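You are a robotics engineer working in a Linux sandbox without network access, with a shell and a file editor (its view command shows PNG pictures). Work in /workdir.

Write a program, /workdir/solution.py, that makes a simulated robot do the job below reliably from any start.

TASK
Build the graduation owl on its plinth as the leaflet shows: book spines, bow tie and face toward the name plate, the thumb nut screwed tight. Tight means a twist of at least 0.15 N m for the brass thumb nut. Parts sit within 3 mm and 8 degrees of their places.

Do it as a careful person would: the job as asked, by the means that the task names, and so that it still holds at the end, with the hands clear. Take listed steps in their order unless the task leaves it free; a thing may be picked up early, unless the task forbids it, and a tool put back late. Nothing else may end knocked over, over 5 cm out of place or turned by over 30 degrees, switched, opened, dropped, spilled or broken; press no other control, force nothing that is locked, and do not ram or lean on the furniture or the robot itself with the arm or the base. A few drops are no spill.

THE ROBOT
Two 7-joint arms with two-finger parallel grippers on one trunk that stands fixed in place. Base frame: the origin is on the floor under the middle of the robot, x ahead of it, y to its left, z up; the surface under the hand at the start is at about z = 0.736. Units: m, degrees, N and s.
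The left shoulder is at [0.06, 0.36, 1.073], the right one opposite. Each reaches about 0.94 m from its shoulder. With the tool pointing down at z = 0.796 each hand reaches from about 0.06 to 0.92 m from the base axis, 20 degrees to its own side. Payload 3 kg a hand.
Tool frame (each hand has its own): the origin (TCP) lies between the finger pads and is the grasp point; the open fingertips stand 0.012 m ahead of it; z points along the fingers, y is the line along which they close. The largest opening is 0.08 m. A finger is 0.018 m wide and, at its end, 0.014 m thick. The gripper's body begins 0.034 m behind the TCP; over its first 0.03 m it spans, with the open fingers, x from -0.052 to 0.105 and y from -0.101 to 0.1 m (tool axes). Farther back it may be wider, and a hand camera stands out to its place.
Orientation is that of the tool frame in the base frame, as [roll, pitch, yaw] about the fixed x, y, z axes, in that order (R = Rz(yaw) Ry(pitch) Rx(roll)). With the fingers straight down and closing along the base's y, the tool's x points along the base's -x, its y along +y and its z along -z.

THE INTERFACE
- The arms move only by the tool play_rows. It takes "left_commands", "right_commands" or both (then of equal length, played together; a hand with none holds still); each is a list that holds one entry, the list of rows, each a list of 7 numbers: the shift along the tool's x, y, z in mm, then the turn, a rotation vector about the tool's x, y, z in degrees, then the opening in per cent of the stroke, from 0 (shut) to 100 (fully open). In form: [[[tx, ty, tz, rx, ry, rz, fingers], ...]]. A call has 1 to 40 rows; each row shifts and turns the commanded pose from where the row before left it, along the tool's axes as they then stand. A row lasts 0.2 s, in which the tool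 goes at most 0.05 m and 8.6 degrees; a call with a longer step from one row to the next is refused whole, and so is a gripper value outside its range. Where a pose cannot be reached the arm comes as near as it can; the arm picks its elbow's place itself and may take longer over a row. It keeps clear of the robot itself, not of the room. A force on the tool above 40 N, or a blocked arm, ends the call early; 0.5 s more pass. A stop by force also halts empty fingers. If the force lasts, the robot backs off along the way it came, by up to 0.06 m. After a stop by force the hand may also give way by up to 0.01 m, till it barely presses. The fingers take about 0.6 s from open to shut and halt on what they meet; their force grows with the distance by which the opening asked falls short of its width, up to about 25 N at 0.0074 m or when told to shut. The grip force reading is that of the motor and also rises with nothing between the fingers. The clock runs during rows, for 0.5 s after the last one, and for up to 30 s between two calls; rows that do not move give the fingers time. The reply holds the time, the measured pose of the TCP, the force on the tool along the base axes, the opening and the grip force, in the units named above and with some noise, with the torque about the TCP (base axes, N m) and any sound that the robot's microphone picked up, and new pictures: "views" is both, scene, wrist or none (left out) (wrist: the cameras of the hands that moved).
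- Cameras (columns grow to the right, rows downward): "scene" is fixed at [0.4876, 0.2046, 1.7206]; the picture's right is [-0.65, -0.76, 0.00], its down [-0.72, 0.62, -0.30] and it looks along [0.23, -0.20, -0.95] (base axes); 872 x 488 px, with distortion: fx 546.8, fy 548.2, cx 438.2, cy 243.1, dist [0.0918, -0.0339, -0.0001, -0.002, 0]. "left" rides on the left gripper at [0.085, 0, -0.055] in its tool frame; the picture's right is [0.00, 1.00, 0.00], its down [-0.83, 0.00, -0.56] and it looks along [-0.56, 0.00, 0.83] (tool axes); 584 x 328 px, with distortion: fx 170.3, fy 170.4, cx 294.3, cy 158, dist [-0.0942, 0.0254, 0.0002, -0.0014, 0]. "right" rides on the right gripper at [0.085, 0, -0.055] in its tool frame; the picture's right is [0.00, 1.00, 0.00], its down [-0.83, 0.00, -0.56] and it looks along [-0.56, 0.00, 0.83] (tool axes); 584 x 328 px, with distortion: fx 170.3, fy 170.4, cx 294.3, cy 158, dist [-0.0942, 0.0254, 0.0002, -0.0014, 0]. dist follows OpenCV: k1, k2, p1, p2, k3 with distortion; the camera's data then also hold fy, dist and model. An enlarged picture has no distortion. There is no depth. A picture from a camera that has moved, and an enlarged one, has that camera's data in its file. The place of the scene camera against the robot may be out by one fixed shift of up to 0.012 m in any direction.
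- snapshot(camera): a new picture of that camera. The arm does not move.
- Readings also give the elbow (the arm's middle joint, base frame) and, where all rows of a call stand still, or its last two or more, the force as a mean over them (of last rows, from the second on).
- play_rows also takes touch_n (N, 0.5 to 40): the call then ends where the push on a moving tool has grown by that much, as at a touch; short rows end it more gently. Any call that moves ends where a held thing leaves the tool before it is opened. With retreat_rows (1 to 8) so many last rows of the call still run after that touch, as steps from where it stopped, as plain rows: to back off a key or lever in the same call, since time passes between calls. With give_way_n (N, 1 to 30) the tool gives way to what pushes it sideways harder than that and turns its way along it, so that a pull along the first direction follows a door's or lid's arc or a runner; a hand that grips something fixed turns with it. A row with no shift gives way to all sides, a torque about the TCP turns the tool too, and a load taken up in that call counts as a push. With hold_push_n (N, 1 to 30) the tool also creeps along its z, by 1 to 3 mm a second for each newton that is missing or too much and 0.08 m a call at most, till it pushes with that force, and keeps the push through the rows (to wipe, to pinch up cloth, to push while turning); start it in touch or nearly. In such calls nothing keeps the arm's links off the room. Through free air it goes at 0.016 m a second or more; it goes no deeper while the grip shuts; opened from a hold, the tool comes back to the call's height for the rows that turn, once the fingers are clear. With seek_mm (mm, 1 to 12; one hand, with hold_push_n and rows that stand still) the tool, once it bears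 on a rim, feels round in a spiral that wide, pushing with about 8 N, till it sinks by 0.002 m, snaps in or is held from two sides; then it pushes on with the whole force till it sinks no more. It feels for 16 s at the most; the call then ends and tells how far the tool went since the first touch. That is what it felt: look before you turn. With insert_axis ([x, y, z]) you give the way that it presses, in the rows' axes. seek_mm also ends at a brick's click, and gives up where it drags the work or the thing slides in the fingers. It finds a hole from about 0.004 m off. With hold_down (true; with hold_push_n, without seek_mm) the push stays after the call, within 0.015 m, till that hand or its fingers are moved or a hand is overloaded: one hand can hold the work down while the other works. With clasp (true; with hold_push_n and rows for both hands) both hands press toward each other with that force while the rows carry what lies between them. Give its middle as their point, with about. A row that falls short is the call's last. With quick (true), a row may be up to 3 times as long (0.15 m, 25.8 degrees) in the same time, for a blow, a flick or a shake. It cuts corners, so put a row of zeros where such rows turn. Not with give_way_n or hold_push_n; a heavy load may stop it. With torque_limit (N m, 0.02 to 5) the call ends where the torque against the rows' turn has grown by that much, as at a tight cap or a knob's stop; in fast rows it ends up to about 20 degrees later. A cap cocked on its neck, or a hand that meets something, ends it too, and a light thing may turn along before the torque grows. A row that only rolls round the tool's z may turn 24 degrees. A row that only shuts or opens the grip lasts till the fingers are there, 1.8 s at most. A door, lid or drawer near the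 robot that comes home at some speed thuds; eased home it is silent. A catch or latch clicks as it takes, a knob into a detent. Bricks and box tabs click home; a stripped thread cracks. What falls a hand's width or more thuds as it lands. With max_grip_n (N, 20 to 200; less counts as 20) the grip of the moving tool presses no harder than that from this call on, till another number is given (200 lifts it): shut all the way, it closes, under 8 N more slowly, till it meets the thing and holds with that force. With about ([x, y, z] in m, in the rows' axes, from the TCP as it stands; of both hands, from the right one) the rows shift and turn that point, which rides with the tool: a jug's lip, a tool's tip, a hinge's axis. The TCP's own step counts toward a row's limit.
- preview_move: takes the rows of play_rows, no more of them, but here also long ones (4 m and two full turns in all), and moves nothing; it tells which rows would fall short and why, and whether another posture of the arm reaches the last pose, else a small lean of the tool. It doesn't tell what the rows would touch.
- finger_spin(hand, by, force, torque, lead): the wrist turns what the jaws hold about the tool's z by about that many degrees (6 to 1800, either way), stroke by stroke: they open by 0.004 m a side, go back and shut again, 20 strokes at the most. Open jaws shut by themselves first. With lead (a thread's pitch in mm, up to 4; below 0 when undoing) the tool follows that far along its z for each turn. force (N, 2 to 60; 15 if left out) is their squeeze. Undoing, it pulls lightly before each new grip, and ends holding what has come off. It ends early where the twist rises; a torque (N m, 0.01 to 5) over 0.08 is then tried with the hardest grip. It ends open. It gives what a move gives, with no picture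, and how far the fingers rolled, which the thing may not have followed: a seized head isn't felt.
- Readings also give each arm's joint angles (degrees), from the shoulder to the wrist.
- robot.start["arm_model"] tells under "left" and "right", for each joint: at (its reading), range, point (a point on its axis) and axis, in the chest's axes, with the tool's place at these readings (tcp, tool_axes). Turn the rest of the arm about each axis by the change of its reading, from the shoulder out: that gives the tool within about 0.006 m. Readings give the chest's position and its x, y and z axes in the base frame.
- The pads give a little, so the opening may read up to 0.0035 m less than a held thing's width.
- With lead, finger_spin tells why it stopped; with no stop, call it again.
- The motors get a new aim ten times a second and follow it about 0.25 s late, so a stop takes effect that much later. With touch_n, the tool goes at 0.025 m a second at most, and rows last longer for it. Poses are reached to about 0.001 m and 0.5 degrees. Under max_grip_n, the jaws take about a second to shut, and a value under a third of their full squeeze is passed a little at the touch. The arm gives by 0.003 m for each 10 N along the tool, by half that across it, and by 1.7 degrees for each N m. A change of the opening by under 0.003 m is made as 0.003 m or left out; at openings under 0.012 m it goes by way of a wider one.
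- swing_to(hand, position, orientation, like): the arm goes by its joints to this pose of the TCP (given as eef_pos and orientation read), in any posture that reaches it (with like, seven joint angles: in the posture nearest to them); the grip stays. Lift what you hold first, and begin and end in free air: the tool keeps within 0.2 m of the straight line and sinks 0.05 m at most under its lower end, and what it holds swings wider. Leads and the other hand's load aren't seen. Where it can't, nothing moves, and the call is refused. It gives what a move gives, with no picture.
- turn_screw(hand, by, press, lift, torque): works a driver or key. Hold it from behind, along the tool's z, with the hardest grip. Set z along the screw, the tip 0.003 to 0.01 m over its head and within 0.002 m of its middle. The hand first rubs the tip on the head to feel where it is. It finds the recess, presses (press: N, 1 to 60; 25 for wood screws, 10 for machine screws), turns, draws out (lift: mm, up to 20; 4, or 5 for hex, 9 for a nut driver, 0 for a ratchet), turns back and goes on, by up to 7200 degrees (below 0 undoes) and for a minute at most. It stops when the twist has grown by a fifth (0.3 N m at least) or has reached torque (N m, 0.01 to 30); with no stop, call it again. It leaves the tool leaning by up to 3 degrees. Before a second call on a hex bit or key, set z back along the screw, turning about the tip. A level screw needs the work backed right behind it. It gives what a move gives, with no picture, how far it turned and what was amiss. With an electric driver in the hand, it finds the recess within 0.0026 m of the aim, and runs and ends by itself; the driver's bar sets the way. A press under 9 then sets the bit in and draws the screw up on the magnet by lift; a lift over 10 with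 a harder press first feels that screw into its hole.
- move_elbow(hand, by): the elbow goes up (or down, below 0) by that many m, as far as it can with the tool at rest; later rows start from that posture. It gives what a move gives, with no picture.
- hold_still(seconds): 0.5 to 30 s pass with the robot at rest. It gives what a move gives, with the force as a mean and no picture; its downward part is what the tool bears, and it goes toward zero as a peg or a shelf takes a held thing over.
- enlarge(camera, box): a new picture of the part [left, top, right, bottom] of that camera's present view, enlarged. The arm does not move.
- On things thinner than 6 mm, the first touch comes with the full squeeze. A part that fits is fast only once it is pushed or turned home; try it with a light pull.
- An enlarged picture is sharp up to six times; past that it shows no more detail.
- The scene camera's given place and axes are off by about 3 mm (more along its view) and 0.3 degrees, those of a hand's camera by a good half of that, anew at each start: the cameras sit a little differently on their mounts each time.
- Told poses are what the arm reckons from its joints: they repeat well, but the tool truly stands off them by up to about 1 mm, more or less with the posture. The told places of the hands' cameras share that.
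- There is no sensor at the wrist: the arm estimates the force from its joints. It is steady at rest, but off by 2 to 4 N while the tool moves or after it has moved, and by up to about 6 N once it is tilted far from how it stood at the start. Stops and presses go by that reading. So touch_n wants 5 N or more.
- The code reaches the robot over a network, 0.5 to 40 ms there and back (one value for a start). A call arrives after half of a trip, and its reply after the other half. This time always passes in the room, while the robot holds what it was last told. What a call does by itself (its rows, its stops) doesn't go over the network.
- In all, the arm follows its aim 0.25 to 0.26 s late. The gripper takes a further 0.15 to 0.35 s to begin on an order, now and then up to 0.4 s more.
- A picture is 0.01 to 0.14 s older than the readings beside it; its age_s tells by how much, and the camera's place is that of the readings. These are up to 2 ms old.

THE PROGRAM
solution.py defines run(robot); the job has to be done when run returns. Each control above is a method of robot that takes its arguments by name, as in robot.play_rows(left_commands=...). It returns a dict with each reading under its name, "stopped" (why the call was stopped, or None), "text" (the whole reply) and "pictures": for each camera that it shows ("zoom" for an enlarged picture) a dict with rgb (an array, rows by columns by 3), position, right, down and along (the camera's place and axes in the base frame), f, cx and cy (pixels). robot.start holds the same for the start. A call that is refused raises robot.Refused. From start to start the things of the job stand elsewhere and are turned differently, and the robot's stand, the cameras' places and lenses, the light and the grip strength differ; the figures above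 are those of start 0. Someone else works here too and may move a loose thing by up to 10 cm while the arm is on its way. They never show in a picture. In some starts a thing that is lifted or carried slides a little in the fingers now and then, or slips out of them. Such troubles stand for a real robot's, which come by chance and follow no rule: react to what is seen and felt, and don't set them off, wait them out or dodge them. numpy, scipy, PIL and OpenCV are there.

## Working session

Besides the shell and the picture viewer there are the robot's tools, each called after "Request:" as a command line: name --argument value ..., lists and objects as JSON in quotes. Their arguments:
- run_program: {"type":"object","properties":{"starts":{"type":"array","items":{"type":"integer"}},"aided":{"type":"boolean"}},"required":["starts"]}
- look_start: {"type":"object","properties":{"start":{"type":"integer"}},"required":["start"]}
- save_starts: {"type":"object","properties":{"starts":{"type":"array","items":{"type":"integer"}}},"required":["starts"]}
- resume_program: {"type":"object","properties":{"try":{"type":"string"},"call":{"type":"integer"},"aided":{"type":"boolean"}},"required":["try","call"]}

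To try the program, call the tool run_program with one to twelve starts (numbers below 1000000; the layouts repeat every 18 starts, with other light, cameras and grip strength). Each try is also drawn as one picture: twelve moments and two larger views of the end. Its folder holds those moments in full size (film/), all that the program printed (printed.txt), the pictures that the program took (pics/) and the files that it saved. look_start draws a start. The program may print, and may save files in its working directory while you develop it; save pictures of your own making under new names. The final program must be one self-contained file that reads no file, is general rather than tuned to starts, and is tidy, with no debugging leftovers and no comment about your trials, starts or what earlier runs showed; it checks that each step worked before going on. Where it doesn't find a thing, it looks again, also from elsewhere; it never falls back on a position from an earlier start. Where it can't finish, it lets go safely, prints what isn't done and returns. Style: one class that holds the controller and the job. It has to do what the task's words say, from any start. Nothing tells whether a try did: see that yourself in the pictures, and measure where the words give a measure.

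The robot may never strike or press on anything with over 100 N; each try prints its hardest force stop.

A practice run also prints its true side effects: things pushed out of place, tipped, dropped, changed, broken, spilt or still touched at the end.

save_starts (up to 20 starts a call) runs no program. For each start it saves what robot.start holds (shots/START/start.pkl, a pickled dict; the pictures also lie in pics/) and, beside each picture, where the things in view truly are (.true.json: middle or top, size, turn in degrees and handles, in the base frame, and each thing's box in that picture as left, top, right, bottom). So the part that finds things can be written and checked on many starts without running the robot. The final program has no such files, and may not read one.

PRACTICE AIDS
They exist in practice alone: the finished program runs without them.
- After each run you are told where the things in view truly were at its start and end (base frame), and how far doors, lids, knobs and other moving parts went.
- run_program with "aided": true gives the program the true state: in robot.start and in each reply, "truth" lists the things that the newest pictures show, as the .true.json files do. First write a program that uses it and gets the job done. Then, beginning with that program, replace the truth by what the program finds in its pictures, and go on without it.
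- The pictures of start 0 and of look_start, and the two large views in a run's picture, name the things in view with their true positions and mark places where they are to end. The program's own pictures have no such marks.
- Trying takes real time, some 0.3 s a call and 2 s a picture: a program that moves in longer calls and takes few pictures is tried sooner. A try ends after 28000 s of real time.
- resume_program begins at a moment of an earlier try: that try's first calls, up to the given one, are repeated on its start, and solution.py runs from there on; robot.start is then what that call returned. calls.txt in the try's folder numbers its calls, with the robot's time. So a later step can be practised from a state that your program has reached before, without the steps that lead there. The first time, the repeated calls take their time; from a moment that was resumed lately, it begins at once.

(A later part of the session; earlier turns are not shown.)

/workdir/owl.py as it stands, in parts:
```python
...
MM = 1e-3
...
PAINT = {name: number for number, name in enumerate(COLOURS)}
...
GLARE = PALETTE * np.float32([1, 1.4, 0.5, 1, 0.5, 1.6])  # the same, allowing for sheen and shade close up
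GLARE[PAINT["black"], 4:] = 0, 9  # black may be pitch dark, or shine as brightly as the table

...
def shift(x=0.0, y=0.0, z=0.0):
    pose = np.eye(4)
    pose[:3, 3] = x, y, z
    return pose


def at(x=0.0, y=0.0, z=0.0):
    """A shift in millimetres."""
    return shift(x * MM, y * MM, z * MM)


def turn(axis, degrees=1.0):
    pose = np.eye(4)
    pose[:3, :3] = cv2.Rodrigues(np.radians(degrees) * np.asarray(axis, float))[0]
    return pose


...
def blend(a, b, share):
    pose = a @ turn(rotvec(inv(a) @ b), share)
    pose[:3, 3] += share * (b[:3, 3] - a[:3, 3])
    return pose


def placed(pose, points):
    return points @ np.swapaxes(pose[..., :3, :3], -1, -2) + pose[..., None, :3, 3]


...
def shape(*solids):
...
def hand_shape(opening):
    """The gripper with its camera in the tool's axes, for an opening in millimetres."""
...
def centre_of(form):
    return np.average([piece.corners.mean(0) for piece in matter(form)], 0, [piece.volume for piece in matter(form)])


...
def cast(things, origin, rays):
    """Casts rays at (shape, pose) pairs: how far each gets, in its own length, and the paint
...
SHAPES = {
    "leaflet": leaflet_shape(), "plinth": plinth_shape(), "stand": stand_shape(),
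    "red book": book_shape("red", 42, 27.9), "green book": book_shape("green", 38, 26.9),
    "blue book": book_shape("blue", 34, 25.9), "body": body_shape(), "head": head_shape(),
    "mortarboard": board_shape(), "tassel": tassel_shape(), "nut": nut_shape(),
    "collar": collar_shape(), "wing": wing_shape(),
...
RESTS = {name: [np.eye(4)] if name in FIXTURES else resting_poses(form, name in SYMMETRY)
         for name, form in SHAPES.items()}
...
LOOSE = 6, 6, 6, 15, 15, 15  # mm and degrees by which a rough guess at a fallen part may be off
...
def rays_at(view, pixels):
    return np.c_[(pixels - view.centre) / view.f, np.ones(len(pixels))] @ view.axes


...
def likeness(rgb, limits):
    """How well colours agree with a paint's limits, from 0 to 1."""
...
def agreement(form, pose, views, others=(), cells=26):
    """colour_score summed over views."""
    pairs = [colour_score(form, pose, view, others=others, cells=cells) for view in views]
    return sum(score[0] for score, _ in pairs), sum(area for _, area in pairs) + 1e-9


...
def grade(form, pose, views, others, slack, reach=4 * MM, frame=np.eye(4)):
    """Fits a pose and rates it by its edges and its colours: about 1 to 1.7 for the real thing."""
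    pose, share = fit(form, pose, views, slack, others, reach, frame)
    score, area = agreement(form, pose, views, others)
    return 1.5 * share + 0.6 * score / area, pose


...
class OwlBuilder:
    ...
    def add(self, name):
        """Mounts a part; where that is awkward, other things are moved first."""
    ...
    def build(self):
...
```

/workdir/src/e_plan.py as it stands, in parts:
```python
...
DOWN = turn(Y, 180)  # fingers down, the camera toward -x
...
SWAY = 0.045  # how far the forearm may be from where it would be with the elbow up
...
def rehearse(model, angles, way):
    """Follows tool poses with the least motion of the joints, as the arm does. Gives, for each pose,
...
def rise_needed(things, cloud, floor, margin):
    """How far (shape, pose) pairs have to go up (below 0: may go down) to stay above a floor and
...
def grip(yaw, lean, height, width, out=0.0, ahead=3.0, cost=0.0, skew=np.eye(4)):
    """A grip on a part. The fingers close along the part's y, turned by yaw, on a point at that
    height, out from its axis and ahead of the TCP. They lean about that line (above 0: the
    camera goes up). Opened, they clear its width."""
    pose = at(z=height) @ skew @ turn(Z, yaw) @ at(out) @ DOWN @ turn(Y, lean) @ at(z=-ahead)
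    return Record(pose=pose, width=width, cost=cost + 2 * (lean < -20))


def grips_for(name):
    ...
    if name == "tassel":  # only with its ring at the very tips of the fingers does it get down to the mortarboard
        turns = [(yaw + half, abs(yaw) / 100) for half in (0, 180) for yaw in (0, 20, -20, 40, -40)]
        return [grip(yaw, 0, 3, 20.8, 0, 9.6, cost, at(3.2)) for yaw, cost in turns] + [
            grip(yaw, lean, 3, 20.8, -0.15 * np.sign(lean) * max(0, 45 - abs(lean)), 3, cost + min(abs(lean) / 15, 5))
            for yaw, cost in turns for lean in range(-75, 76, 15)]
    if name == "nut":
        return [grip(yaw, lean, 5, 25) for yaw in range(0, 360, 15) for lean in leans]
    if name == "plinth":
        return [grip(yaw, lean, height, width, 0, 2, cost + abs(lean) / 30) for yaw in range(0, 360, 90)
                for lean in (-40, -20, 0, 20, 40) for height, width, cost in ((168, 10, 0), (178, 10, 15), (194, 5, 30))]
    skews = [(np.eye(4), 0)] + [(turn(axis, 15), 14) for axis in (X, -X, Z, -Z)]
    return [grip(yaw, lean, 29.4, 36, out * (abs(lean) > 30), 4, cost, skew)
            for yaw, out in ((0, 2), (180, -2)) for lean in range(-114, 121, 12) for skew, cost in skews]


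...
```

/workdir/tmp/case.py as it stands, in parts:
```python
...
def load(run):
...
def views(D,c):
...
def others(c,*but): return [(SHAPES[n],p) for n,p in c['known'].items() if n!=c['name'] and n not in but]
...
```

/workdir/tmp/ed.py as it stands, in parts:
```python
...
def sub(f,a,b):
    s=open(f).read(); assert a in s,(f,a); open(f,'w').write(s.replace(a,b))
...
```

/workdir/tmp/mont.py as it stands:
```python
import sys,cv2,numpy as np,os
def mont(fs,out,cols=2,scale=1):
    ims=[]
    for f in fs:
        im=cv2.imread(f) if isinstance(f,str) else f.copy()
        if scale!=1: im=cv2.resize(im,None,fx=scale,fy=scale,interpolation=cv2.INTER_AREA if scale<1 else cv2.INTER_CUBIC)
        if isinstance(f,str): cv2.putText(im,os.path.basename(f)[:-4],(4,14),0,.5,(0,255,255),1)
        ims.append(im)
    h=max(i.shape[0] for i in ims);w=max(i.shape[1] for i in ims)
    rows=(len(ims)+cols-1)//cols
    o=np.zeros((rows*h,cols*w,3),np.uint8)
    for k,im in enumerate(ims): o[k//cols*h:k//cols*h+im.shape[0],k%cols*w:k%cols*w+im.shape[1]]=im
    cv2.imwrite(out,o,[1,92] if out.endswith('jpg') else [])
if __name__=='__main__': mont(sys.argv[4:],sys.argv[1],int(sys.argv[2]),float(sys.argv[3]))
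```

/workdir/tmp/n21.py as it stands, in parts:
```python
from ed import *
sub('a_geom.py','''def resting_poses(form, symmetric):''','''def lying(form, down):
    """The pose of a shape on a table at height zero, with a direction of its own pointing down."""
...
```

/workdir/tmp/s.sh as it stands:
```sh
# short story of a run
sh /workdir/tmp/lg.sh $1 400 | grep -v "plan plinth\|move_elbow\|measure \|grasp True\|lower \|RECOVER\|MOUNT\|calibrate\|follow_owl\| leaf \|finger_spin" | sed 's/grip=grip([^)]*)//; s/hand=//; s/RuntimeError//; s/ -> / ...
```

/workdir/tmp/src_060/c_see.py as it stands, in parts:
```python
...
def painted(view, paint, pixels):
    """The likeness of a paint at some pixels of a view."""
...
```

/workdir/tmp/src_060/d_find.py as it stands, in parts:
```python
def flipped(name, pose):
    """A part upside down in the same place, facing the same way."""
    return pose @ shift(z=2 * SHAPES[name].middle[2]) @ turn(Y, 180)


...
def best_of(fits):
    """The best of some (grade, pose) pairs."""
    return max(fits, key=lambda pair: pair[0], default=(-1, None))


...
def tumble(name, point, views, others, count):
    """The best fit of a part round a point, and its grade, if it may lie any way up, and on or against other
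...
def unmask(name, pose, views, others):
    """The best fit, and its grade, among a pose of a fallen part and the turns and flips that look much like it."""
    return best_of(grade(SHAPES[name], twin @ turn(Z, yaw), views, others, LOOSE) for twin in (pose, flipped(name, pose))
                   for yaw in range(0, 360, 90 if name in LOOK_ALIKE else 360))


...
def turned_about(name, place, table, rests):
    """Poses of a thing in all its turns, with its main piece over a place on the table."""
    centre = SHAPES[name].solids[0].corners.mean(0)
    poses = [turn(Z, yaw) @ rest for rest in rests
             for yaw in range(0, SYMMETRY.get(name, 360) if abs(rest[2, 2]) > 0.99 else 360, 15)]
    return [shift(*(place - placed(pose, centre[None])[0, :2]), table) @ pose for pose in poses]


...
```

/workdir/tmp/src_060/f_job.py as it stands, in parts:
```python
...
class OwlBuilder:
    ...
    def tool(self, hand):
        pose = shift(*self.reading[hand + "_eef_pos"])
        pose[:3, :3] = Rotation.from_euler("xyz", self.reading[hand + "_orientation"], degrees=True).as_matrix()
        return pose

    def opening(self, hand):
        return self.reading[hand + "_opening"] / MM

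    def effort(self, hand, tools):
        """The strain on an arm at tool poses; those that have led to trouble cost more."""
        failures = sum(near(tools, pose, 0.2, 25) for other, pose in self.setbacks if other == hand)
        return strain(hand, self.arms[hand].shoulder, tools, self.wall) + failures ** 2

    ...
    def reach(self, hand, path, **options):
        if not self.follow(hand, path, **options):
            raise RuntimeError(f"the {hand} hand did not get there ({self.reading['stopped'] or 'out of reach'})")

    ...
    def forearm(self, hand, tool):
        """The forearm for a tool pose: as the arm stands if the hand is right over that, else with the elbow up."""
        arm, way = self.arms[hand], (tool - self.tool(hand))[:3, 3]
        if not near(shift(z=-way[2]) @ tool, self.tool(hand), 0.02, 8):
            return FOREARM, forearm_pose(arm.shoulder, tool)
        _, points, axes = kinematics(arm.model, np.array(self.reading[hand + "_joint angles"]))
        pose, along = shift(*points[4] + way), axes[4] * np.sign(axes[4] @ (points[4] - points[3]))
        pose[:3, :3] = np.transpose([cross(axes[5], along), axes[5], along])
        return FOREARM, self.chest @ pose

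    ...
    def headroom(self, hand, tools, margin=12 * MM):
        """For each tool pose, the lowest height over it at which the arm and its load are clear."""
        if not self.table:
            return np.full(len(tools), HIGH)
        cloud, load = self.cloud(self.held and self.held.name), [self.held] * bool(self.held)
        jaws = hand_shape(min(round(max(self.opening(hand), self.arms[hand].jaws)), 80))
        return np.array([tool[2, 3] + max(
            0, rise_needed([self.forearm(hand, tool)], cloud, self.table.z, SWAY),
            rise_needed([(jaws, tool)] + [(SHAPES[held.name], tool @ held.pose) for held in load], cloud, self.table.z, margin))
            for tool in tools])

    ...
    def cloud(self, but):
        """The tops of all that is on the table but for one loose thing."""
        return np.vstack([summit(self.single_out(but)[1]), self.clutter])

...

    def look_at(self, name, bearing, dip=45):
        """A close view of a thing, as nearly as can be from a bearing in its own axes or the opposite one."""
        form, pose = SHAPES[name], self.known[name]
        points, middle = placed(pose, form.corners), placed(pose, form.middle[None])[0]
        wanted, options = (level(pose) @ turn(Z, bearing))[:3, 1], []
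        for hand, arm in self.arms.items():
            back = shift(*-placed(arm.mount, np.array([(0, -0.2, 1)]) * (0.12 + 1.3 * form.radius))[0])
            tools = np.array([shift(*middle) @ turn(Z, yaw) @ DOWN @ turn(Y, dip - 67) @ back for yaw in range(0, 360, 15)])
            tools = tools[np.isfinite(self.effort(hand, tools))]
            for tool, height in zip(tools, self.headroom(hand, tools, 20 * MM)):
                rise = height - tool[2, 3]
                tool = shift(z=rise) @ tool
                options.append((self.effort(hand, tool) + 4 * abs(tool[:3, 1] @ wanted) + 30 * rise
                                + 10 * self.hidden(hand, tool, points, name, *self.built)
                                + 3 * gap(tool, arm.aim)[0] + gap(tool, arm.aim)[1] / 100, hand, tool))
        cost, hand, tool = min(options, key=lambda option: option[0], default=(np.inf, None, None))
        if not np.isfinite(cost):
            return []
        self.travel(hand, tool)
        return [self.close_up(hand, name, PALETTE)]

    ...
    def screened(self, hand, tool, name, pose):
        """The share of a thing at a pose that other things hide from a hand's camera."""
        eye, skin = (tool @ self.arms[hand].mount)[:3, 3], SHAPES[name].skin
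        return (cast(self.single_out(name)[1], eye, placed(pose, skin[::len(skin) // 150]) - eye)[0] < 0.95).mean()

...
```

```bash
cd /workdir; cat tmp/t.sh; for s in 5005 5011 5012; do echo == $s; sh tmp/t.sh 060_start$s | grep -v "plan \|PUT_DOWN" | grep -B7 -A12 "turned in the hand" | cut -c1-190 | head -42; done
```

```text
# terse story: run from to width
sh /workdir/tmp/s.sh $1 400 | grep -v "SURVEY\| ADD \|nip_up\|UNWIND\|force on the tool changed" | sed "s/\['[a-z_]*:[0-9].*\('[a-z_]*:[0-9]*', '[a-z_]*:[0-9]*'\)\]/\1/; s/ z0.7[0-9]* wall[0-9.]*//; s/doubt \[\] //; s/missing \[\] //; s/last=True/L/; s/last=False/-/; s/ [0-9]*s$//; s/^ *\([0-9]*\) [0-9]* /\1 /; s/\(FAILED[^[]*\)\[[^]]*\]/\1/" | awk -v a=${2:-0} -v b=${3:-99999} '$1>=a && $1<=b' | cut -c1-${4:-150}
== 5005
348 SHIFT_TO plinth ..
364 BRING_IN_REACH done [197, 198, 156, 158, 199, 158, 144, 190, 196, 157, 144]
364 CLEAR_WAY .. second wing ..
364 SHIFT_TO plinth ..
380 BRING_IN_REACH done [157, 191, 75, 70, 144, 74, 76, 190, 78, 74, 144]
394 grasp False #73 q1.50 moved [0.4 0.3 -2.1 -0.7 4.9 -1.1] (845.9,-63.8,757.5 y76.3 t5.1) err[0.9 0.6 1.4 y0 T0] op34.1
401 grasp FAIL #76 q0.19 moved [0. 0. 0. -0. 0. 0.] (614.6,-52.4,775.5 y58.0 t0.2) err[0.9 -0.3 1.9 y0 T5] op34.1
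401 RAISED ('the second wing has turned in the hand') 'hover:1795', 'check_grasp:1603'
402 SET_ASIDE
448 identify 27s doubt ['second wing'] #77 q0.82
454 examine second wing #78 q1.04 (736.9,78.0,743.8 y-178.7 t77.3) err[0.1 0.9 -0.7 y-1 T78]
454 FISH_OUT second wing
463 RAISED ('the fingers did not close on the second wing as they should') ['fish_out:2120', 'pick:1780']
464 SET_ASIDE
467 follow FAILED left (653.0,22.4,767.5 y-149.8 t167.9) aim (652.8,22.4,757.1 y-150.0 t168.0)  [0.3, -0.4, 0.0]
512 identify 19s doubt ['second wing'] #81 q0.84
518 examine second wing #82 q1.26 (604.7,1.6,743.8 y173.5 t77.3) err[0.9 0.6 -0.7 y-1 T78]
518 FISH_OUT second wing
530 SET_ASIDE
575 identify 15s doubt ['second wing'] #86 q0.79
== 5011
231 grasp False #39 q1.86 moved [-1.3 0.1 0.5 -0. -3. -0.1] (787.9,98.9,915.2 y-81.3 t2.8) err[0.3 -0.1 0.2 y-0 T5] op67.7
255 grasp False #45 q1.36 moved [-3.4 -0. 3.6 0.1 -0.1 -0.5] (745.3,171.7,968.5 y-80.5 t0.4) err[0.4 -0.1 0.5 y-0 T0] op52.9
264 BRING_IN_REACH done [25]
286 follow FAILED left (783.0,137.2,861.8 y98.4 t137.2) aim (782.2,136.3,854.5 y99.0 t137.5)  [-1.0, -3.8, 2.5]
301 SHIFT_TO plinth ..
317 BRING_IN_REACH done [96, 15, 18, 30, 24, 18, 18, 18, 29, 19, 18]
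338 grasp FAIL #70 q0.32 moved [0. 0. 0. 0. 0. -0.] (681.7,-65.5,766.9 y-78.8 t0.2) err[0.4 0.1 0.2 y0 T0] op34.4
338 RAISED ('the second wing has turned in the hand') 'insert:1831', 'check_grasp:1603'
339 SET_ASIDE
384 identify 45s doubt ['second wing'] #71 q0.97
389 examine second wing #72 q1.01 (573.0,165.0,748.8 y179.9 t65.5) err[1.0 -0.0 0.4 y-1 T67]
405 grasp False #77 q1.33 moved [-1. 1.1 -2. -1.4 2.3 1.5] (696.2,108.8,888.2 y164.8 t3.3) err[0.5 -0.1 0.2 y-1 T2] op34.7
414 BRING_IN_REACH done []
458 identify 2s #81 q1.05
458 BRING_IN_REACH done []
500 identify 2s #82 q1.06
500 BRING_IN_REACH done []
542 identify 3s #83 q1.07
542 BRING_IN_REACH done []
584 identify 2s #84 q1.06
== 5012
212 !! play_rows ['stopped in row 7 (left hand): the held thing left the tool] 
212 RAISED ('the wing has slipped out of the hand') 'reach:1211', 'follow:1205'
254 identify 6s doubt ['wing'] #47 q1.21
259 examine wing #48 q0.72 (641.2,42.5,751.9 y-46.1 t65.5) err[0.5 -0.2 1.4 y-0 T67]
284 BRING_IN_REACH done [24, 19, 19, 20, 22, 20, 20, 20, 20, 20, 20]
297 grasp False #59 q1.61 moved [0.6 -0.7 1.2 1.3 0.7 0.] (740.2,-72.2,768.3 y175.5 t1.5) err[0.7 -0.2 0.7 y1 T1] op33.8
304 grasp FAIL #62 q0.36 moved [0. 0. 0. -0. -0. -0.] (600.5,-34.8,787.1 y-96.6 t0.5) err[0.1 0.9 0.5 y-1 T0] op33.8
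304 RAISED ('the second wing has turned in the hand') 'hover:1795', 'check_grasp:1603'
305 SET_ASIDE
352 identify 51s doubt ['second wing'] #63 q1.20
357 examine second wing #64 q0.76 (631.9,222.3,751.9 y-166.7 t65.5) err[0.3 -0.2 1.4 y-1 T67]
368 grasp False #67 q1.55 moved [0.7 -0.1 0.3 -0.3 -1.4 -0.] (632.2,221.7,771.8 y-166.4 t66.8) err[0.5 0.6 0.8 y1 T67] op34.8
400 SET_ASIDE
445 identify 50s doubt ['second wing'] #78 q1.12
450 examine second wing #79 q0.84 (631.0,221.2,751.9 y-165.2 t65.5) err[0.3 0.3 1.4 y-0 T67]
450 CLEAR_WAY .. second wing ..
450 SHIFT_TO plinth ..
466 BRING_IN_REACH done [240, 20, 27, 23, 40, 35, 24, 163, 21, 26, 25]
477 grasp False #86 q1.50 moved [0.3 -0.1 0.7 -0.4 -1.3 0.2] (631.3,221.4,770.9 y-165.6 t66.2) err[0.6 0.5 0.1 y0 T66] op34.8
491 BRING_IN_REACH done []
```

```bash
cd /workdir; python3 tmp/mont.py tmp/m.jpg 2 1 runs/060_start5005/ov/076.jpg runs/060_start5011/ov/070.jpg runs/060_start5011/ov/069.jpg runs/060_start5012/ov/062.jpg; grep -B6 "#76 \|#70 q0.32\|#62 q0.36" runs/060_start50{05,11,12}/log.txt -h | grep grasp | cut -c1-170
```

```text
 394  638  grasp False #73 q1.50 moved [ 0.4  0.3 -2.1 -0.7  4.9 -1.1] (845.9,-63.8,757.5 y76.3 t5.1) err[0.9 0.6 1.4 y0 T0] op34.1
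 399  646   grasp True #75 q1.13 moved [ 0.1 -0.1 -0.8 -0.2 -0.3 -0.2] (596.1,-23.4,784.9 y58.5 t0.3) err[0.5 0.7 2.2 y1 T5] op34.1
 401  649   grasp FAIL #76 q0.19 moved [ 0.  0.  0. -0.  0.  0.] (614.6,-52.4,775.5 y58.0 t0.2) err[0.9 -0.3 1.9 y0 T5] op34.1
 333  492   grasp True #68 q1.28 moved [ 0.1 -0.5 -0.6 -0.1  0.2 -0.1] (732.3,-35.7,811.2 y-78.5 t0.3) err[-0.1 0.9 0.5 y-0 T0] op34.4
 335  495   grasp True #69 q0.90 moved [ 0.1  0.3  0.7  0.1  0.  -0.2] (681.6,-65.6,784.3 y-78.8 t0.2) err[0.3 -0.0 -0.4 y0 T0] op34.4
 338  498   grasp FAIL #70 q0.32 moved [ 0.  0.  0.  0.  0. -0.] (681.7,-65.5,766.9 y-78.8 t0.2) err[0.4 0.1 0.2 y0 T0] op34.4
 400  588  grasp True #75 q1.23 moved [0.1 0.5 0.  0.2 0.5 0.3] (572.9,164.3,768.5 y-179.5 t66.4) err[0.0 -0.3 -0.3 y-1 T67] op34.8
 297  470  grasp False #59 q1.61 moved [ 0.6 -0.7  1.2  1.3  0.7  0. ] (740.2,-72.2,768.3 y175.5 t1.5) err[0.7 -0.2 0.7 y1 T1] op33.8
 302  479   grasp True #61 q1.50 moved [-0.  -0.2  0.  -0.5  0.1  0.3] (570.3,-18.1,802.4 y-97.1 t0.6) err[0.9 0.6 0.7 y-0 T0] op33.8
 304  482   grasp FAIL #62 q0.36 moved [ 0.  0.  0. -0. -0. -0.] (600.5,-34.8,787.1 y-96.6 t0.5) err[0.1 0.9 0.5 y-1 T0] op33.8
 393  614  grasp True #74 q1.33 moved [ 0.4  0.1  0.3  0.2 -0.  -0.1] (606.7,24.9,781.2 y83.6 t5.3) err[0.1 -0.7 0.1 y1 T5] op33.8
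 398  624   grasp True #76 q1.31 moved [-0.1 -0.3 -0.5  0.2  0.2  0. ] (697.1,87.5,865.5 y-79.5 t0.2) err[-0.0 0.2 0.9 y0 T0] op33.8
```

View /workdir/tmp/m.jpg

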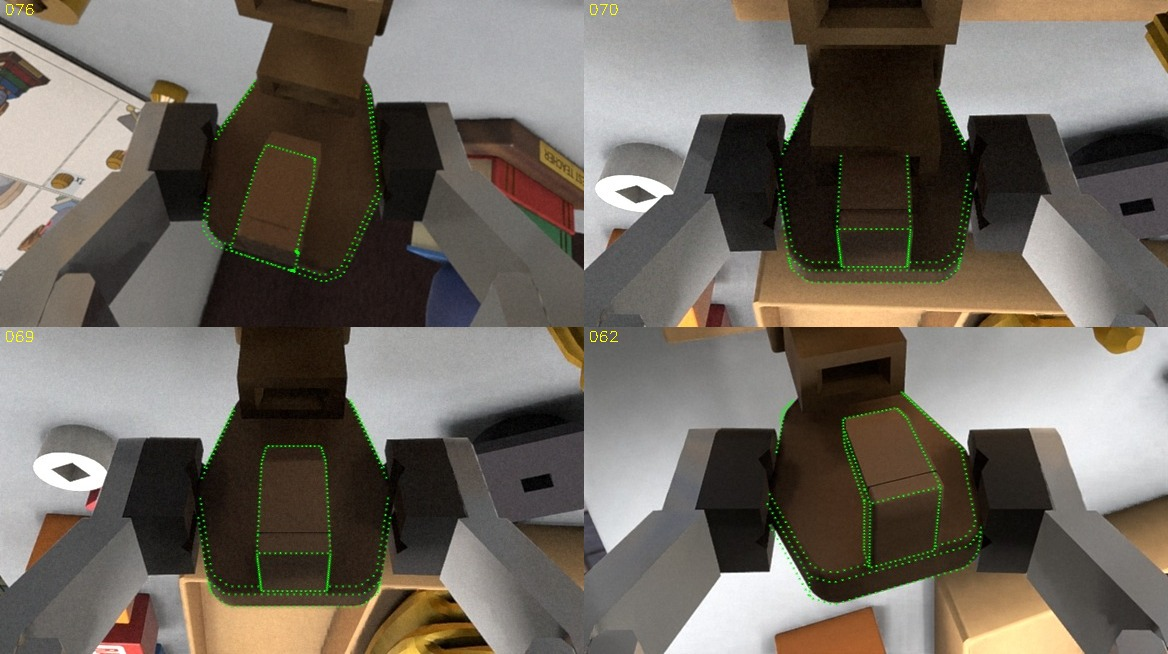

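```bash
cd /workdir/tmp; cat > q13.py <<'E'
from case import *
np.set_printoptions(precision=2,suppress=True)
for r,ks in (('060_start5005',(75,76)),('060_start5011',(68,69,70)),('060_start5012',(61,62))):
    D=load(r)
    for k in ks:
        c=D['by'][k];v=views(D,c)[0];n=c['name'];P=c['known'][n];O=others(c)
        H,W=v.rgb.shape[:2];px=np.stack(np.meshgrid(np.arange(0,W,4),np.arange(0,H,4)),-1).reshape(-1,2);rays=rays_at(v,px)
        a=cast([(SHAPES[n],P)],v.position,rays)[0];m=a<cast(O+v.screens,v.position,rays)[0]
        hsv=cv2.cvtColor(v.rgb,cv2.COLOR_RGB2HSV)[px[m,1],px[m,0]];hsv[:,0]=(hsv[:,0]+180)%360-180
        _,sh=fit(SHAPES[n],P,[v],(1,1,1,1.5,3,2),O,.003);s,ar=agreement(SHAPES[n],P,[v],O)
        print(r,k,[np.percentile(hsv[:,i],(10,50,90)) for i in range(3)],round(sh,2),round(s/ar,2),'like',likeness(v.rgb,v.palette[PAINT['tan']])[px[m,1],px[m,0]].mean().round(2),v.tint)
E
export OMP_NUM_THREADS=1; python3 q13.py
```

```text
060_start5005 75 [array([24.24, 26.96, 29.49]), array([0.48, 0.52, 0.55]), array([0.29, 0.48, 0.55])] 0.51 0.58 like 0.79 [-0.01 -0.  ]
060_start5005 76 [array([23.15, 26.74, 30.43]), array([0.48, 0.56, 0.61]), array([0.26, 0.33, 0.49])] 0.42 -0.27 like 0.38 [-0.   -0.01]
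060_start5011 68 [array([19.96, 26.02, 31.79]), array([0.38, 0.44, 0.5 ]), array([0.2 , 0.31, 0.37])] 0.58 0.69 like 0.9 [-0.04  0.03]
060_start5011 69 [array([19.76, 26.26, 32.25]), array([0.4 , 0.48, 0.58]), array([0.18, 0.26, 0.42])] 0.49 0.27 like 0.77 [-0.04  0.03]
060_start5011 70 [array([15.27, 26.2 , 33.62]), array([0.37, 0.5 , 0.65]), array([0.12, 0.22, 0.46])] 0.36 -0.26 like 0.57 [-0.03  0.02]
060_start5012 61 [array([23.53, 26.16, 28.73]), array([0.42, 0.45, 0.52]), array([0.25, 0.42, 0.6 ])] 0.65 0.88 like 0.94 [ 0.03 -0.03]
060_start5012 62 [array([23.33, 26.14, 28.99]), array([0.46, 0.54, 0.62]), array([0.23, 0.36, 0.59])] 0.34 0.02 like 0.52 [ 0.04 -0.03]
```

```bash
cd /workdir/tmp; cat > q14.py <<'E'
from case import *
np.set_printoptions(precision=2,suppress=True)
R=[]
for r in sorted(glob.glob('/workdir/runs/060*')+glob.glob('/workdir/runs/059*')):
    r=r.split('/')[-1];D=load(r)
    for c in D['cases']:
        if 'wing' in c['name'] and c['kind'] in('grasp','measure'):
            V=views(D,c);n=c['name'];P=c['known'][n];O=others(c);q=[];ps=[]
            for top in (.55,.63,.7):
                GLARE[PAINT['tan'],3]=top
                for v in V: v.maps={}
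                a,p=grade(SHAPES[n],P,V,O,(1,1,1,2,2,2),.003);q.append(a);ps.append(p)
            R.append(q+[gap(ps[0],ps[2])[0]*1e3])
            if min(q)<1.0: print(r[-4:],c['k'],c['kind'],np.array(R[-1]))
R=np.array(R);print(len(R),R.mean(0),np.percentile(R,(5,95),axis=0))
E
export OMP_NUM_THREADS=1; timeout 570 python3 q14.py
```

```text
4015 66 grasp [0.27 0.36 0.35 0.47]
4017 55 grasp [0.95 1.37 1.54 0.09]
5004 56 grasp [0.98 1.42 1.5  0.06]
5004 57 grasp [0.09 0.23 0.22 0.23]
5005 76 grasp [0.46 1.35 1.49 0.1 ]
5006 66 grasp [1.   1.07 1.08 0.08]
5006 67 grasp [0.94 1.01 1.02 0.09]
5008 56 grasp [0.87 0.88 0.89 0.19]
5010 65 grasp [0.95 0.95 0.95 0.05]
5010 66 grasp [0.19 0.19 0.2  0.01]
5010 67 grasp [0.74 0.74 0.74 0.06]
5010 68 measure [0.86 0.89 0.88 0.13]
5011 51 grasp [0.93 0.99 1.   0.03]
5011 69 grasp [0.9  1.06 1.12 0.05]
5011 70 grasp [0.38 0.72 0.79 0.03]
5012 62 grasp [0.53 1.25 1.42 0.08]
5012 77 grasp [-0.47 -0.47 -0.47  0.13]
319 [1.37 1.4  1.4  0.03] [[0.99 1.09 1.12 0.  ]
 [1.58 1.59 1.6  0.12]]
```

```bash
cd /workdir/tmp; python3 - <<'E'
from ed import *
sub('a_geom.py','''GLARE[PAINT["black"], 4:] =''','''GLARE[PAINT["tan"], 3] = 0.68  # beside the wooden stand a wing takes on a deeper colour
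GLARE[PAINT["black"], 4:] =''')
build()
E
cd ..; awk 'length($0)>120 {print FILENAME":"FNR": "$0}' src/*.py; python3 - <<'E'
import ast,re
s=open('/workdir/owl.py').read();t=ast.parse(s)
names=set()
for n in ast.walk(t):
    if isinstance(n,(ast.FunctionDef,)): names.add(n.name)
    if isinstance(n,ast.Name) and isinstance(n.ctx,ast.Store): names.add(n.id)
    if isinstance(n,ast.Attribute) and isinstance(n.ctx,ast.Store): names.add(n.attr)
    if isinstance(n,ast.alias): names.add(n.asname or n.name)
print([n for n in names if len(re.findall(r'\b'+n+r'\b',s))<2])
for f in ast.walk(t):
    if isinstance(f,ast.FunctionDef):
        st={n.id for n in ast.walk(f) if isinstance(n,ast.Name) and isinstance(n.ctx,ast.Store)}|{a.arg for a in f.args.args}
        ld={n.id for n in ast.walk(f) if isinstance(n,ast.Name) and isinstance(n.ctx,ast.Load)}
        if st-ld-{'_','self'}: print(f.name,st-ld-{'_'})
E
sh tmp/t.sh 060_start5005 440 720 170| grep -v "PUT_DOWN" | head -50
```

```text
src/c_see.py:66:             score -= (seen * np.maximum(2 * painted(view, main, spots) - 1, 0)).sum(1) * (paint >= 0).sum() / around.sum()
src/d_find.py:66:         poses = best + [pose @ centre @ turn(axis) @ inv(centre) for pose in best for axis in dice.normal(0, span + 2, (10, 3))]
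src/d_find.py:72:     return best_of(grade(SHAPES[name], twin @ turn(Z, yaw), views, others, LOOSE) for twin in (pose, flipped(name, pose))
src/d_find.py:187:     """The leaflet at the back of the table, by the bright line along its foot, and the share of that line that shows."""
src/e_plan.py:179:                 for lean in (-40, -20, 0, 20, 40) for height, width, cost in ((168, 10, 0), (178, 10, 15), (194, 5, 30))]
src/e_plan.py:208: LONGEST_FALLS = {"wing": 6, "second wing": 6, "head": 57, "mortarboard": 17, "tassel": 3.5, "nut": 3, "plinth": 3}  # else 70
src/e_plan.py:265:             made = grip(0, lean, 0, np.ptp(across), 0, 0, skew=inv(pose) @ frame @ at(y=(across.min() + across.max()) / 2))
src/f_job.py:136:             rise_needed([(jaws, tool)] + [(SHAPES[held.name], tool @ held.pose) for held in load], cloud, self.table.z, margin))
src/f_job.py:143:         return max(0, rise_needed([self.forearm(hand, tool)], self.cloud(self.held and self.held.name), self.table.z, margin))
src/f_job.py:147:         miss, spare, elbows = rehearse(self.arms[hand].model, self.reading[hand + "_joint angles"], inv(self.chest) @ way)
src/f_job.py:404:             tools = np.array([shift(*middle) @ turn(Z, yaw) @ DOWN @ turn(Y, dip - 67) @ back for yaw in range(0, 360, 15)])
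src/f_job.py:430:             odd = best_of([unmask(name, pose, views, others), tumble(name, placed(guess, centre_of(form))[0], views, others, 300)])
src/f_job.py:626:             cost += 20 * max(0, self.screened(hand, at(z=20) @ tool, name, at(z=20) @ place) - 0.1 - 0.3 * final * ("wing" not in name))
src/f_job.py:842:         self.reach(hand, [blend(start, goal, share / 4) @ inv(start) @ self.arms[hand].aim for share in range(5)], pace=2)
src/f_job.py:1029:         """What it costs to carry the plinth to a place: the farther and higher, and the more cramped there, the more."""
src/f_job.py:1031:         rise = rise_needed([(form, blend(here, place, share)) for share in np.linspace(0, 1, 7)], cloud, self.table.z, 12 * MM)
src/f_job.py:1043:         places = np.array([here] + [place for spot in spots for place in turned_about("plinth", spot, self.table.z, [np.eye(4)])
['__init__']
448 identify 27s doubt ['second wing'] #77 q0.82
454 examine second wing #78 q1.04 (736.9,78.0,743.8 y-178.7 t77.3) err[0.1 0.9 -0.7 y-1 T78]
454 plan second wing cost=inf
454 FISH_OUT second wing
454 plan second wing cost=10.02 left  L
463 RAISED ('the fingers did not close on the second wing as they should') ['fish_out:2120', 'pick:1780']
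464 SET_ASIDE
467 follow FAILED left (653.0,22.4,767.5 y-149.8 t167.9) aim (652.8,22.4,757.1 y-150.0 t168.0)  [0.3, -0.4, 0.0]
512 identify 19s doubt ['second wing'] #81 q0.84
518 examine second wing #82 q1.26 (604.7,1.6,743.8 y173.5 t77.3) err[0.9 0.6 -0.7 y-1 T78]
518 plan second wing cost=inf
518 FISH_OUT second wing
518 plan second wing cost=10.47 left  L
530 SET_ASIDE
575 identify 15s doubt ['second wing'] #86 q0.79
579 examine second wing #87 q1.30 (656.5,8.0,738.6 y-165.0 t65.5) err[0.7 0.2 0.1 y-0 T67]
579 plan second wing cost=1.62 right  L
592 plan second wing cost=1.01 right  L
607 plan collar cost=0.00 right  L
607 plan head cost=0.24 left  L
607 plan mortarboard cost=0.20 right  L
607 plan tassel cost=0.00 right  L
607 BRING_IN_REACH done []
652 identify 4s doubt ['plinth'] #96 q0.91
657 examine plinth #97 q0.93 (634.1,160.2,735.9 y-75.1 t0.0) err[0.6 0.0 -0.6 y-0 T0]
657 plan collar cost=0.00 right  L
657 plan head cost=0.24 left  L
657 plan mortarboard cost=0.20 right  L
657 plan tassel cost=0.00 right  L
657 BRING_IN_REACH done []
698 identify 2s #98 q0.91
698 plan collar cost=0.00 right  L
698 plan head cost=0.24 left  L
698 plan mortarboard cost=0.20 right  L
698 plan tassel cost=0.00 right  L
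698 BRING_IN_REACH done []
```

```bash
cd /workdir/tmp; cat > n23.py <<'E'
from ed import *
sub('c_see.py','''            score -= (seen * np.maximum(2 * painted(view, main, spots) - 1, 0)).sum(1) * (paint >= 0).sum() / around.sum()
''','''            spill = seen * np.maximum(2 * painted(view, main, spots) - 1, 0)
            score -= spill.sum(1) * (paint >= 0).sum() / around.sum()
''')
sub('d_find.py','''        poses = best + [pose @ centre @ turn(axis) @ inv(centre) for pose in best for axis in dice.normal(0, span + 2, (10, 3))]
''','''        poses = best + [pose @ centre @ turn(axis) @ inv(centre)
                        for pose in best for axis in dice.normal(0, span + 2, (10, 3))]
''')
sub('d_find.py','''views, others, LOOSE) for twin in (pose, flipped(name, pose))
                   for yaw in''','''views, others, LOOSE)
                   for twin in (pose, flipped(name, pose)) for yaw in''')
sub('d_find.py','''"""The leaflet at the back of the table, by the bright line along its foot, and the share of that line that shows."""''','''"""The leaflet at the back of the table, by the bright line along its foot, and how much of that shows."""''')
sub('e_plan.py','''        return [grip(yaw, lean, height, width, 0, 2, cost + abs(lean) / 30) for yaw in range(0, 360, 90)
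                for lean in (-40, -20, 0, 20, 40) for height, width, cost in ((168, 10, 0), (178, 10, 15), (194, 5, 30))]
''','''        return [grip(yaw, lean, height, width, 0, 2, cost + abs(lean) / 30)
                for yaw in range(0, 360, 90) for lean in (-40, -20, 0, 20, 40)
                for height, width, cost in ((168, 10, 0), (178, 10, 15), (194, 5, 30))]
''')
sub('e_plan.py','''LONGEST_FALLS = {"wing": 6, "second wing": 6, "head": 57, "mortarboard": 17, "tassel": 3.5, "nut": 3, "plinth": 3}  # else 70
''','''LONGEST_FALLS = {  # how far in mm over its place a thing may be let go, else 70
    "wing": 6, "second wing": 6, "head": 57, "mortarboard": 17, "tassel": 3.5, "nut": 3, "plinth": 3,
}
''')
sub('e_plan.py','''            made = grip(0, lean, 0, np.ptp(across), 0, 0, skew=inv(pose) @ frame @ at(y=(across.min() + across.max()) / 2))
''','''            middle = inv(pose) @ frame @ at(y=(across.min() + across.max()) / 2)
            made = grip(0, lean, 0, np.ptp(across), 0, 0, skew=middle)
''')
sub('f_job.py','''        cloud, load = self.cloud(self.held and self.held.name), [self.held] * bool(self.held)
        jaws = hand_shape(min(round(max(self.opening(hand), self.arms[hand].jaws)), 80))
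        return np.array([tool[2, 3] + max(
            0, rise_needed([self.forearm(hand, tool)], cloud, self.table.z, SWAY),
            rise_needed([(jaws, tool)] + [(SHAPES[held.name], tool @ held.pose) for held in load], cloud, self.table.z, margin))
''','''        cloud = self.cloud(self.held and self.held.name)
        carried = [(hand_shape(min(round(max(self.opening(hand), self.arms[hand].jaws)), 80)), np.eye(4))]
        carried += [(SHAPES[self.held.name], self.held.pose)] if self.held else []
        return np.array([tool[2, 3] + max(
            0, rise_needed([self.forearm(hand, tool)], cloud, self.table.z, SWAY),
            rise_needed([(form, tool @ pose) for form, pose in carried], cloud, self.table.z, margin))
''')
sub('f_job.py','''        return max(0, rise_needed([self.forearm(hand, tool)], self.cloud(self.held and self.held.name), self.table.z, margin))
''','''        cloud = self.cloud(self.held and self.held.name)
        return max(0, rise_needed([self.forearm(hand, tool)], cloud, self.table.z, margin))
''')
sub('f_job.py','''        miss, spare, elbows = rehearse(self.arms[hand].model, self.reading[hand + "_joint angles"], inv(self.chest) @ way)
''','''        miss, spare, elbows = rehearse(self.arms[hand].model, self.angles(hand), inv(self.chest) @ way)
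''')
sub('f_job.py','''np.array(self.reading[hand + "_joint angles"])''','self.angles(hand)')
sub('f_job.py','''    def effort(self''','''    def angles(self, hand):
        return np.array(self.reading[hand + "_joint angles"])

    def effort(self''')
sub('f_job.py','''            tools = np.array([shift(*middle) @ turn(Z, yaw) @ DOWN @ turn(Y, dip - 67) @ back for yaw in range(0, 360, 15)])
''','''            tools = np.array([shift(*middle) @ turn(Z, yaw) @ DOWN @ turn(Y, -22) @ back for yaw in range(0, 360, 15)])
''')
sub('f_job.py','name, bearing, dip=45)','name, bearing)')
sub('f_job.py','''            odd = best_of([unmask(name, pose, views, others), tumble(name, placed(guess, centre_of(form))[0], views, others, 300)])
''','''            odd = best_of([unmask(name, pose, views, others),
                           tumble(name, placed(guess, centre_of(form))[0], views, others, 300)])
''')
sub('f_job.py','''            cost += 20 * max(0, self.screened(hand, at(z=20) @ tool, name, at(z=20) @ place) - 0.1 - 0.3 * final * ("wing" not in name))
''','''            unseen = self.screened(hand, at(z=20) @ tool, name, at(z=20) @ place)
            cost += 20 * max(0, unseen - (0.4 if final and "wing" not in name else 0.1))
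''')
sub('f_job.py','''        self.reach(hand, [blend(start, goal, share / 4) @ inv(start) @ self.arms[hand].aim for share in range(5)], pace=2)
''','''        hold = inv(start) @ self.arms[hand].aim
        self.reach(hand, [blend(start, goal, share / 4) @ hold for share in range(5)], pace=2)
''')
sub('f_job.py','''"""What it costs to carry the plinth to a place: the farther and higher, and the more cramped there, the more."""''','''"""What it costs to carry the plinth to a place, by how far and high it goes and how cramped it is there."""''')
sub('f_job.py','''        rise = rise_needed([(form, blend(here, place, share)) for share in np.linspace(0, 1, 7)], cloud, self.table.z, 12 * MM)
''','''        track = [(form, blend(here, place, share)) for share in np.linspace(0, 1, 7)]
        rise = rise_needed(track, cloud, self.table.z, 12 * MM)
''')
sub('f_job.py','''        places = np.array([here] + [place for spot in spots for place in turned_about("plinth", spot, self.table.z, [np.eye(4)])
                                    if rise_needed([(SHAPES["plinth"], place)], cloud, 0, 8 * MM) <= 0])
''','''        places = [place for spot in spots for place in turned_about("plinth", spot, self.table.z, RESTS["plinth"])]
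        places = np.array([here] + [p for p in places if rise_needed([(SHAPES["plinth"], p)], cloud, 0, 8 * MM) <= 0])
''')
build()
E
python3 n23.py; cd ..; awk 'length($0)>120 {print FILENAME":"FNR": "$0}' src/*.py; cd tmp; export OMP_NUM_THREADS=1;  timeout 560 python3 sim.py drop 1 4 5 2>&1 | tail
```

```text
4 58s red4 green book:drop[-0.  1.  0.] gre12ASIDE[0. 0. 1.] gre14_ gre2 blu5 bod3 win3 second wing:drop[ 0.7 -0.7  0.2] sec10ASIDE[0.9 0.  0.4] sec8 pli1_(590.0,55.0,737.6 y-165.0 t0.0) collar:drop[ 0.3 -1.   0. ] col9ASIDE[ 0.3 -1.  -0. ] col4ASIDE[-0. -0.  1.] col1 head:drop[-1.  -0.3  0. ] hea3ASIDE[0. 0. 1.] hea4 mor2 tassel:drop[-0.1 -0.6 -0.8] tas34ASIDE[-0.1 -1.   0. ] tas21ASIDE[ 0.4 -0.1  0.9] tas18~ tas2 nut20_ nut:drop[-0.  0. -1.] nut34ASIDE[-0.8  0.6  0. ] nut4ASIDE[-0.  0.  1.] nut0
5 52s red15_ red4 green book:drop[-0.  0. -1.] gre36ASIDE[-1. -0.  0.] gre18_ gre4 blue book:drop[-1.  0.  0.] blu19_ blu16 body:drop[-1.  -0.1  0.1] bod15_ bod2 pli1_(786.3,188.9,736.5 y75.0 t0.0) win3 second wing:drop[ 0.2 -0.5 -0.8] sec12ASIDE[ 0.9 -0.   0.4] sec7 pli0_(775.0,242.5,736.5 y150.0 t0.0) col6 head:drop[ 0.6 -0.8  0. ] hea30ASIDE[ 0.8 -0.6  0.3] hea4 mor2 tassel:drop[-0.  0. -1.] tas38ASIDE[-0.1  1.  -0. ] tas14ASIDE[0.4 0.3 0.8] tas10ASIDE[0.5 0.1 0.9] tas16~ tas2 nut:drop[-0.  0. -1.] nut41ASIDE[-0.6  0.8 -0. ] nut4ASIDE[-0.  0.  1.] nut0
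```

Request:
run_program --starts '[5013]' --aided true

```text
start 5013: the program ran to its end; ended at 1331 s after 687 calls; force stops 0; side effects: none; picture: runs/061_start5013/film.png
truly, at the start (base frame, m): owl plinth middle [0.8, 0.178, 0.829], turned -136.0 degrees; red wooden book middle [0.554, 0.433, 0.739], turned 12.0 degrees; green wooden book middle [0.713, 0.283, 0.739], turned -176.0 degrees; blue wooden book middle [0.582, 0.283, 0.739], turned -82.0 degrees; owl body middle [0.666, 0.517, 0.757], turned -21.0 degrees; owl wing middle [0.669, 0.356, 0.754], turned 24.0 degrees; owl wing middle [0.774, 0.37, 0.754], turned -49.0 degrees; bow tie collar middle [0.616, 0.169, 0.737], turned 61.0 degrees; owl head middle [0.697, 0.432, 0.751], turned -3.0 degrees; mortarboard middle [0.763, 0.032, 0.739], turned 169.0 degrees; gold tassel middle [0.669, 0.067, 0.767], turned -96.0 degrees; brass thumb nut middle [0.669, -0.037, 0.738], turned -47.0 degrees; crayon box middle [0.601, -0.157, 0.744], turned -86.0 degrees; wing stand middle [0.635, 0.072, 0.76], turned -96.0 degrees; raisin box middle [0.612, -0.251, 0.744], turned -83.0 degrees
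truly, at the end (base frame, m): owl plinth middle [0.727, 0.196, 0.829], turned 52.0 degrees; red wooden book middle [0.728, 0.196, 0.753], turned 52.0 degrees; green wooden book middle [0.728, 0.196, 0.768], turned 52.0 degrees; blue wooden book middle [0.727, 0.196, 0.784], turned 51.0 degrees; owl body middle [0.727, 0.196, 0.818], turned 51.0 degrees; owl wing middle [0.743, 0.215, 0.824], turned 51.0 degrees; owl wing middle [0.712, 0.176, 0.824], turned -129.0 degrees; bow tie collar middle [0.733, 0.192, 0.85], turned 50.0 degrees; owl head middle [0.73, 0.194, 0.876], turned 48.0 degrees; mortarboard middle [0.727, 0.196, 0.904], turned 48.0 degrees; gold tassel middle [0.745, 0.209, 0.902], turned 35.0 degrees; brass thumb nut middle [0.727, 0.196, 0.926], turned 140.0 degrees; sticker box middle [0.623, -0.345, 0.744], turned -80.0 degrees; raisin box middle [0.612, -0.251, 0.744], turned -83.0 degrees; crayon box middle [0.601, -0.157, 0.744], turned -86.0 degrees
Trouble: the blue book is not where it was.
The owl is built and its nut is tight.
```

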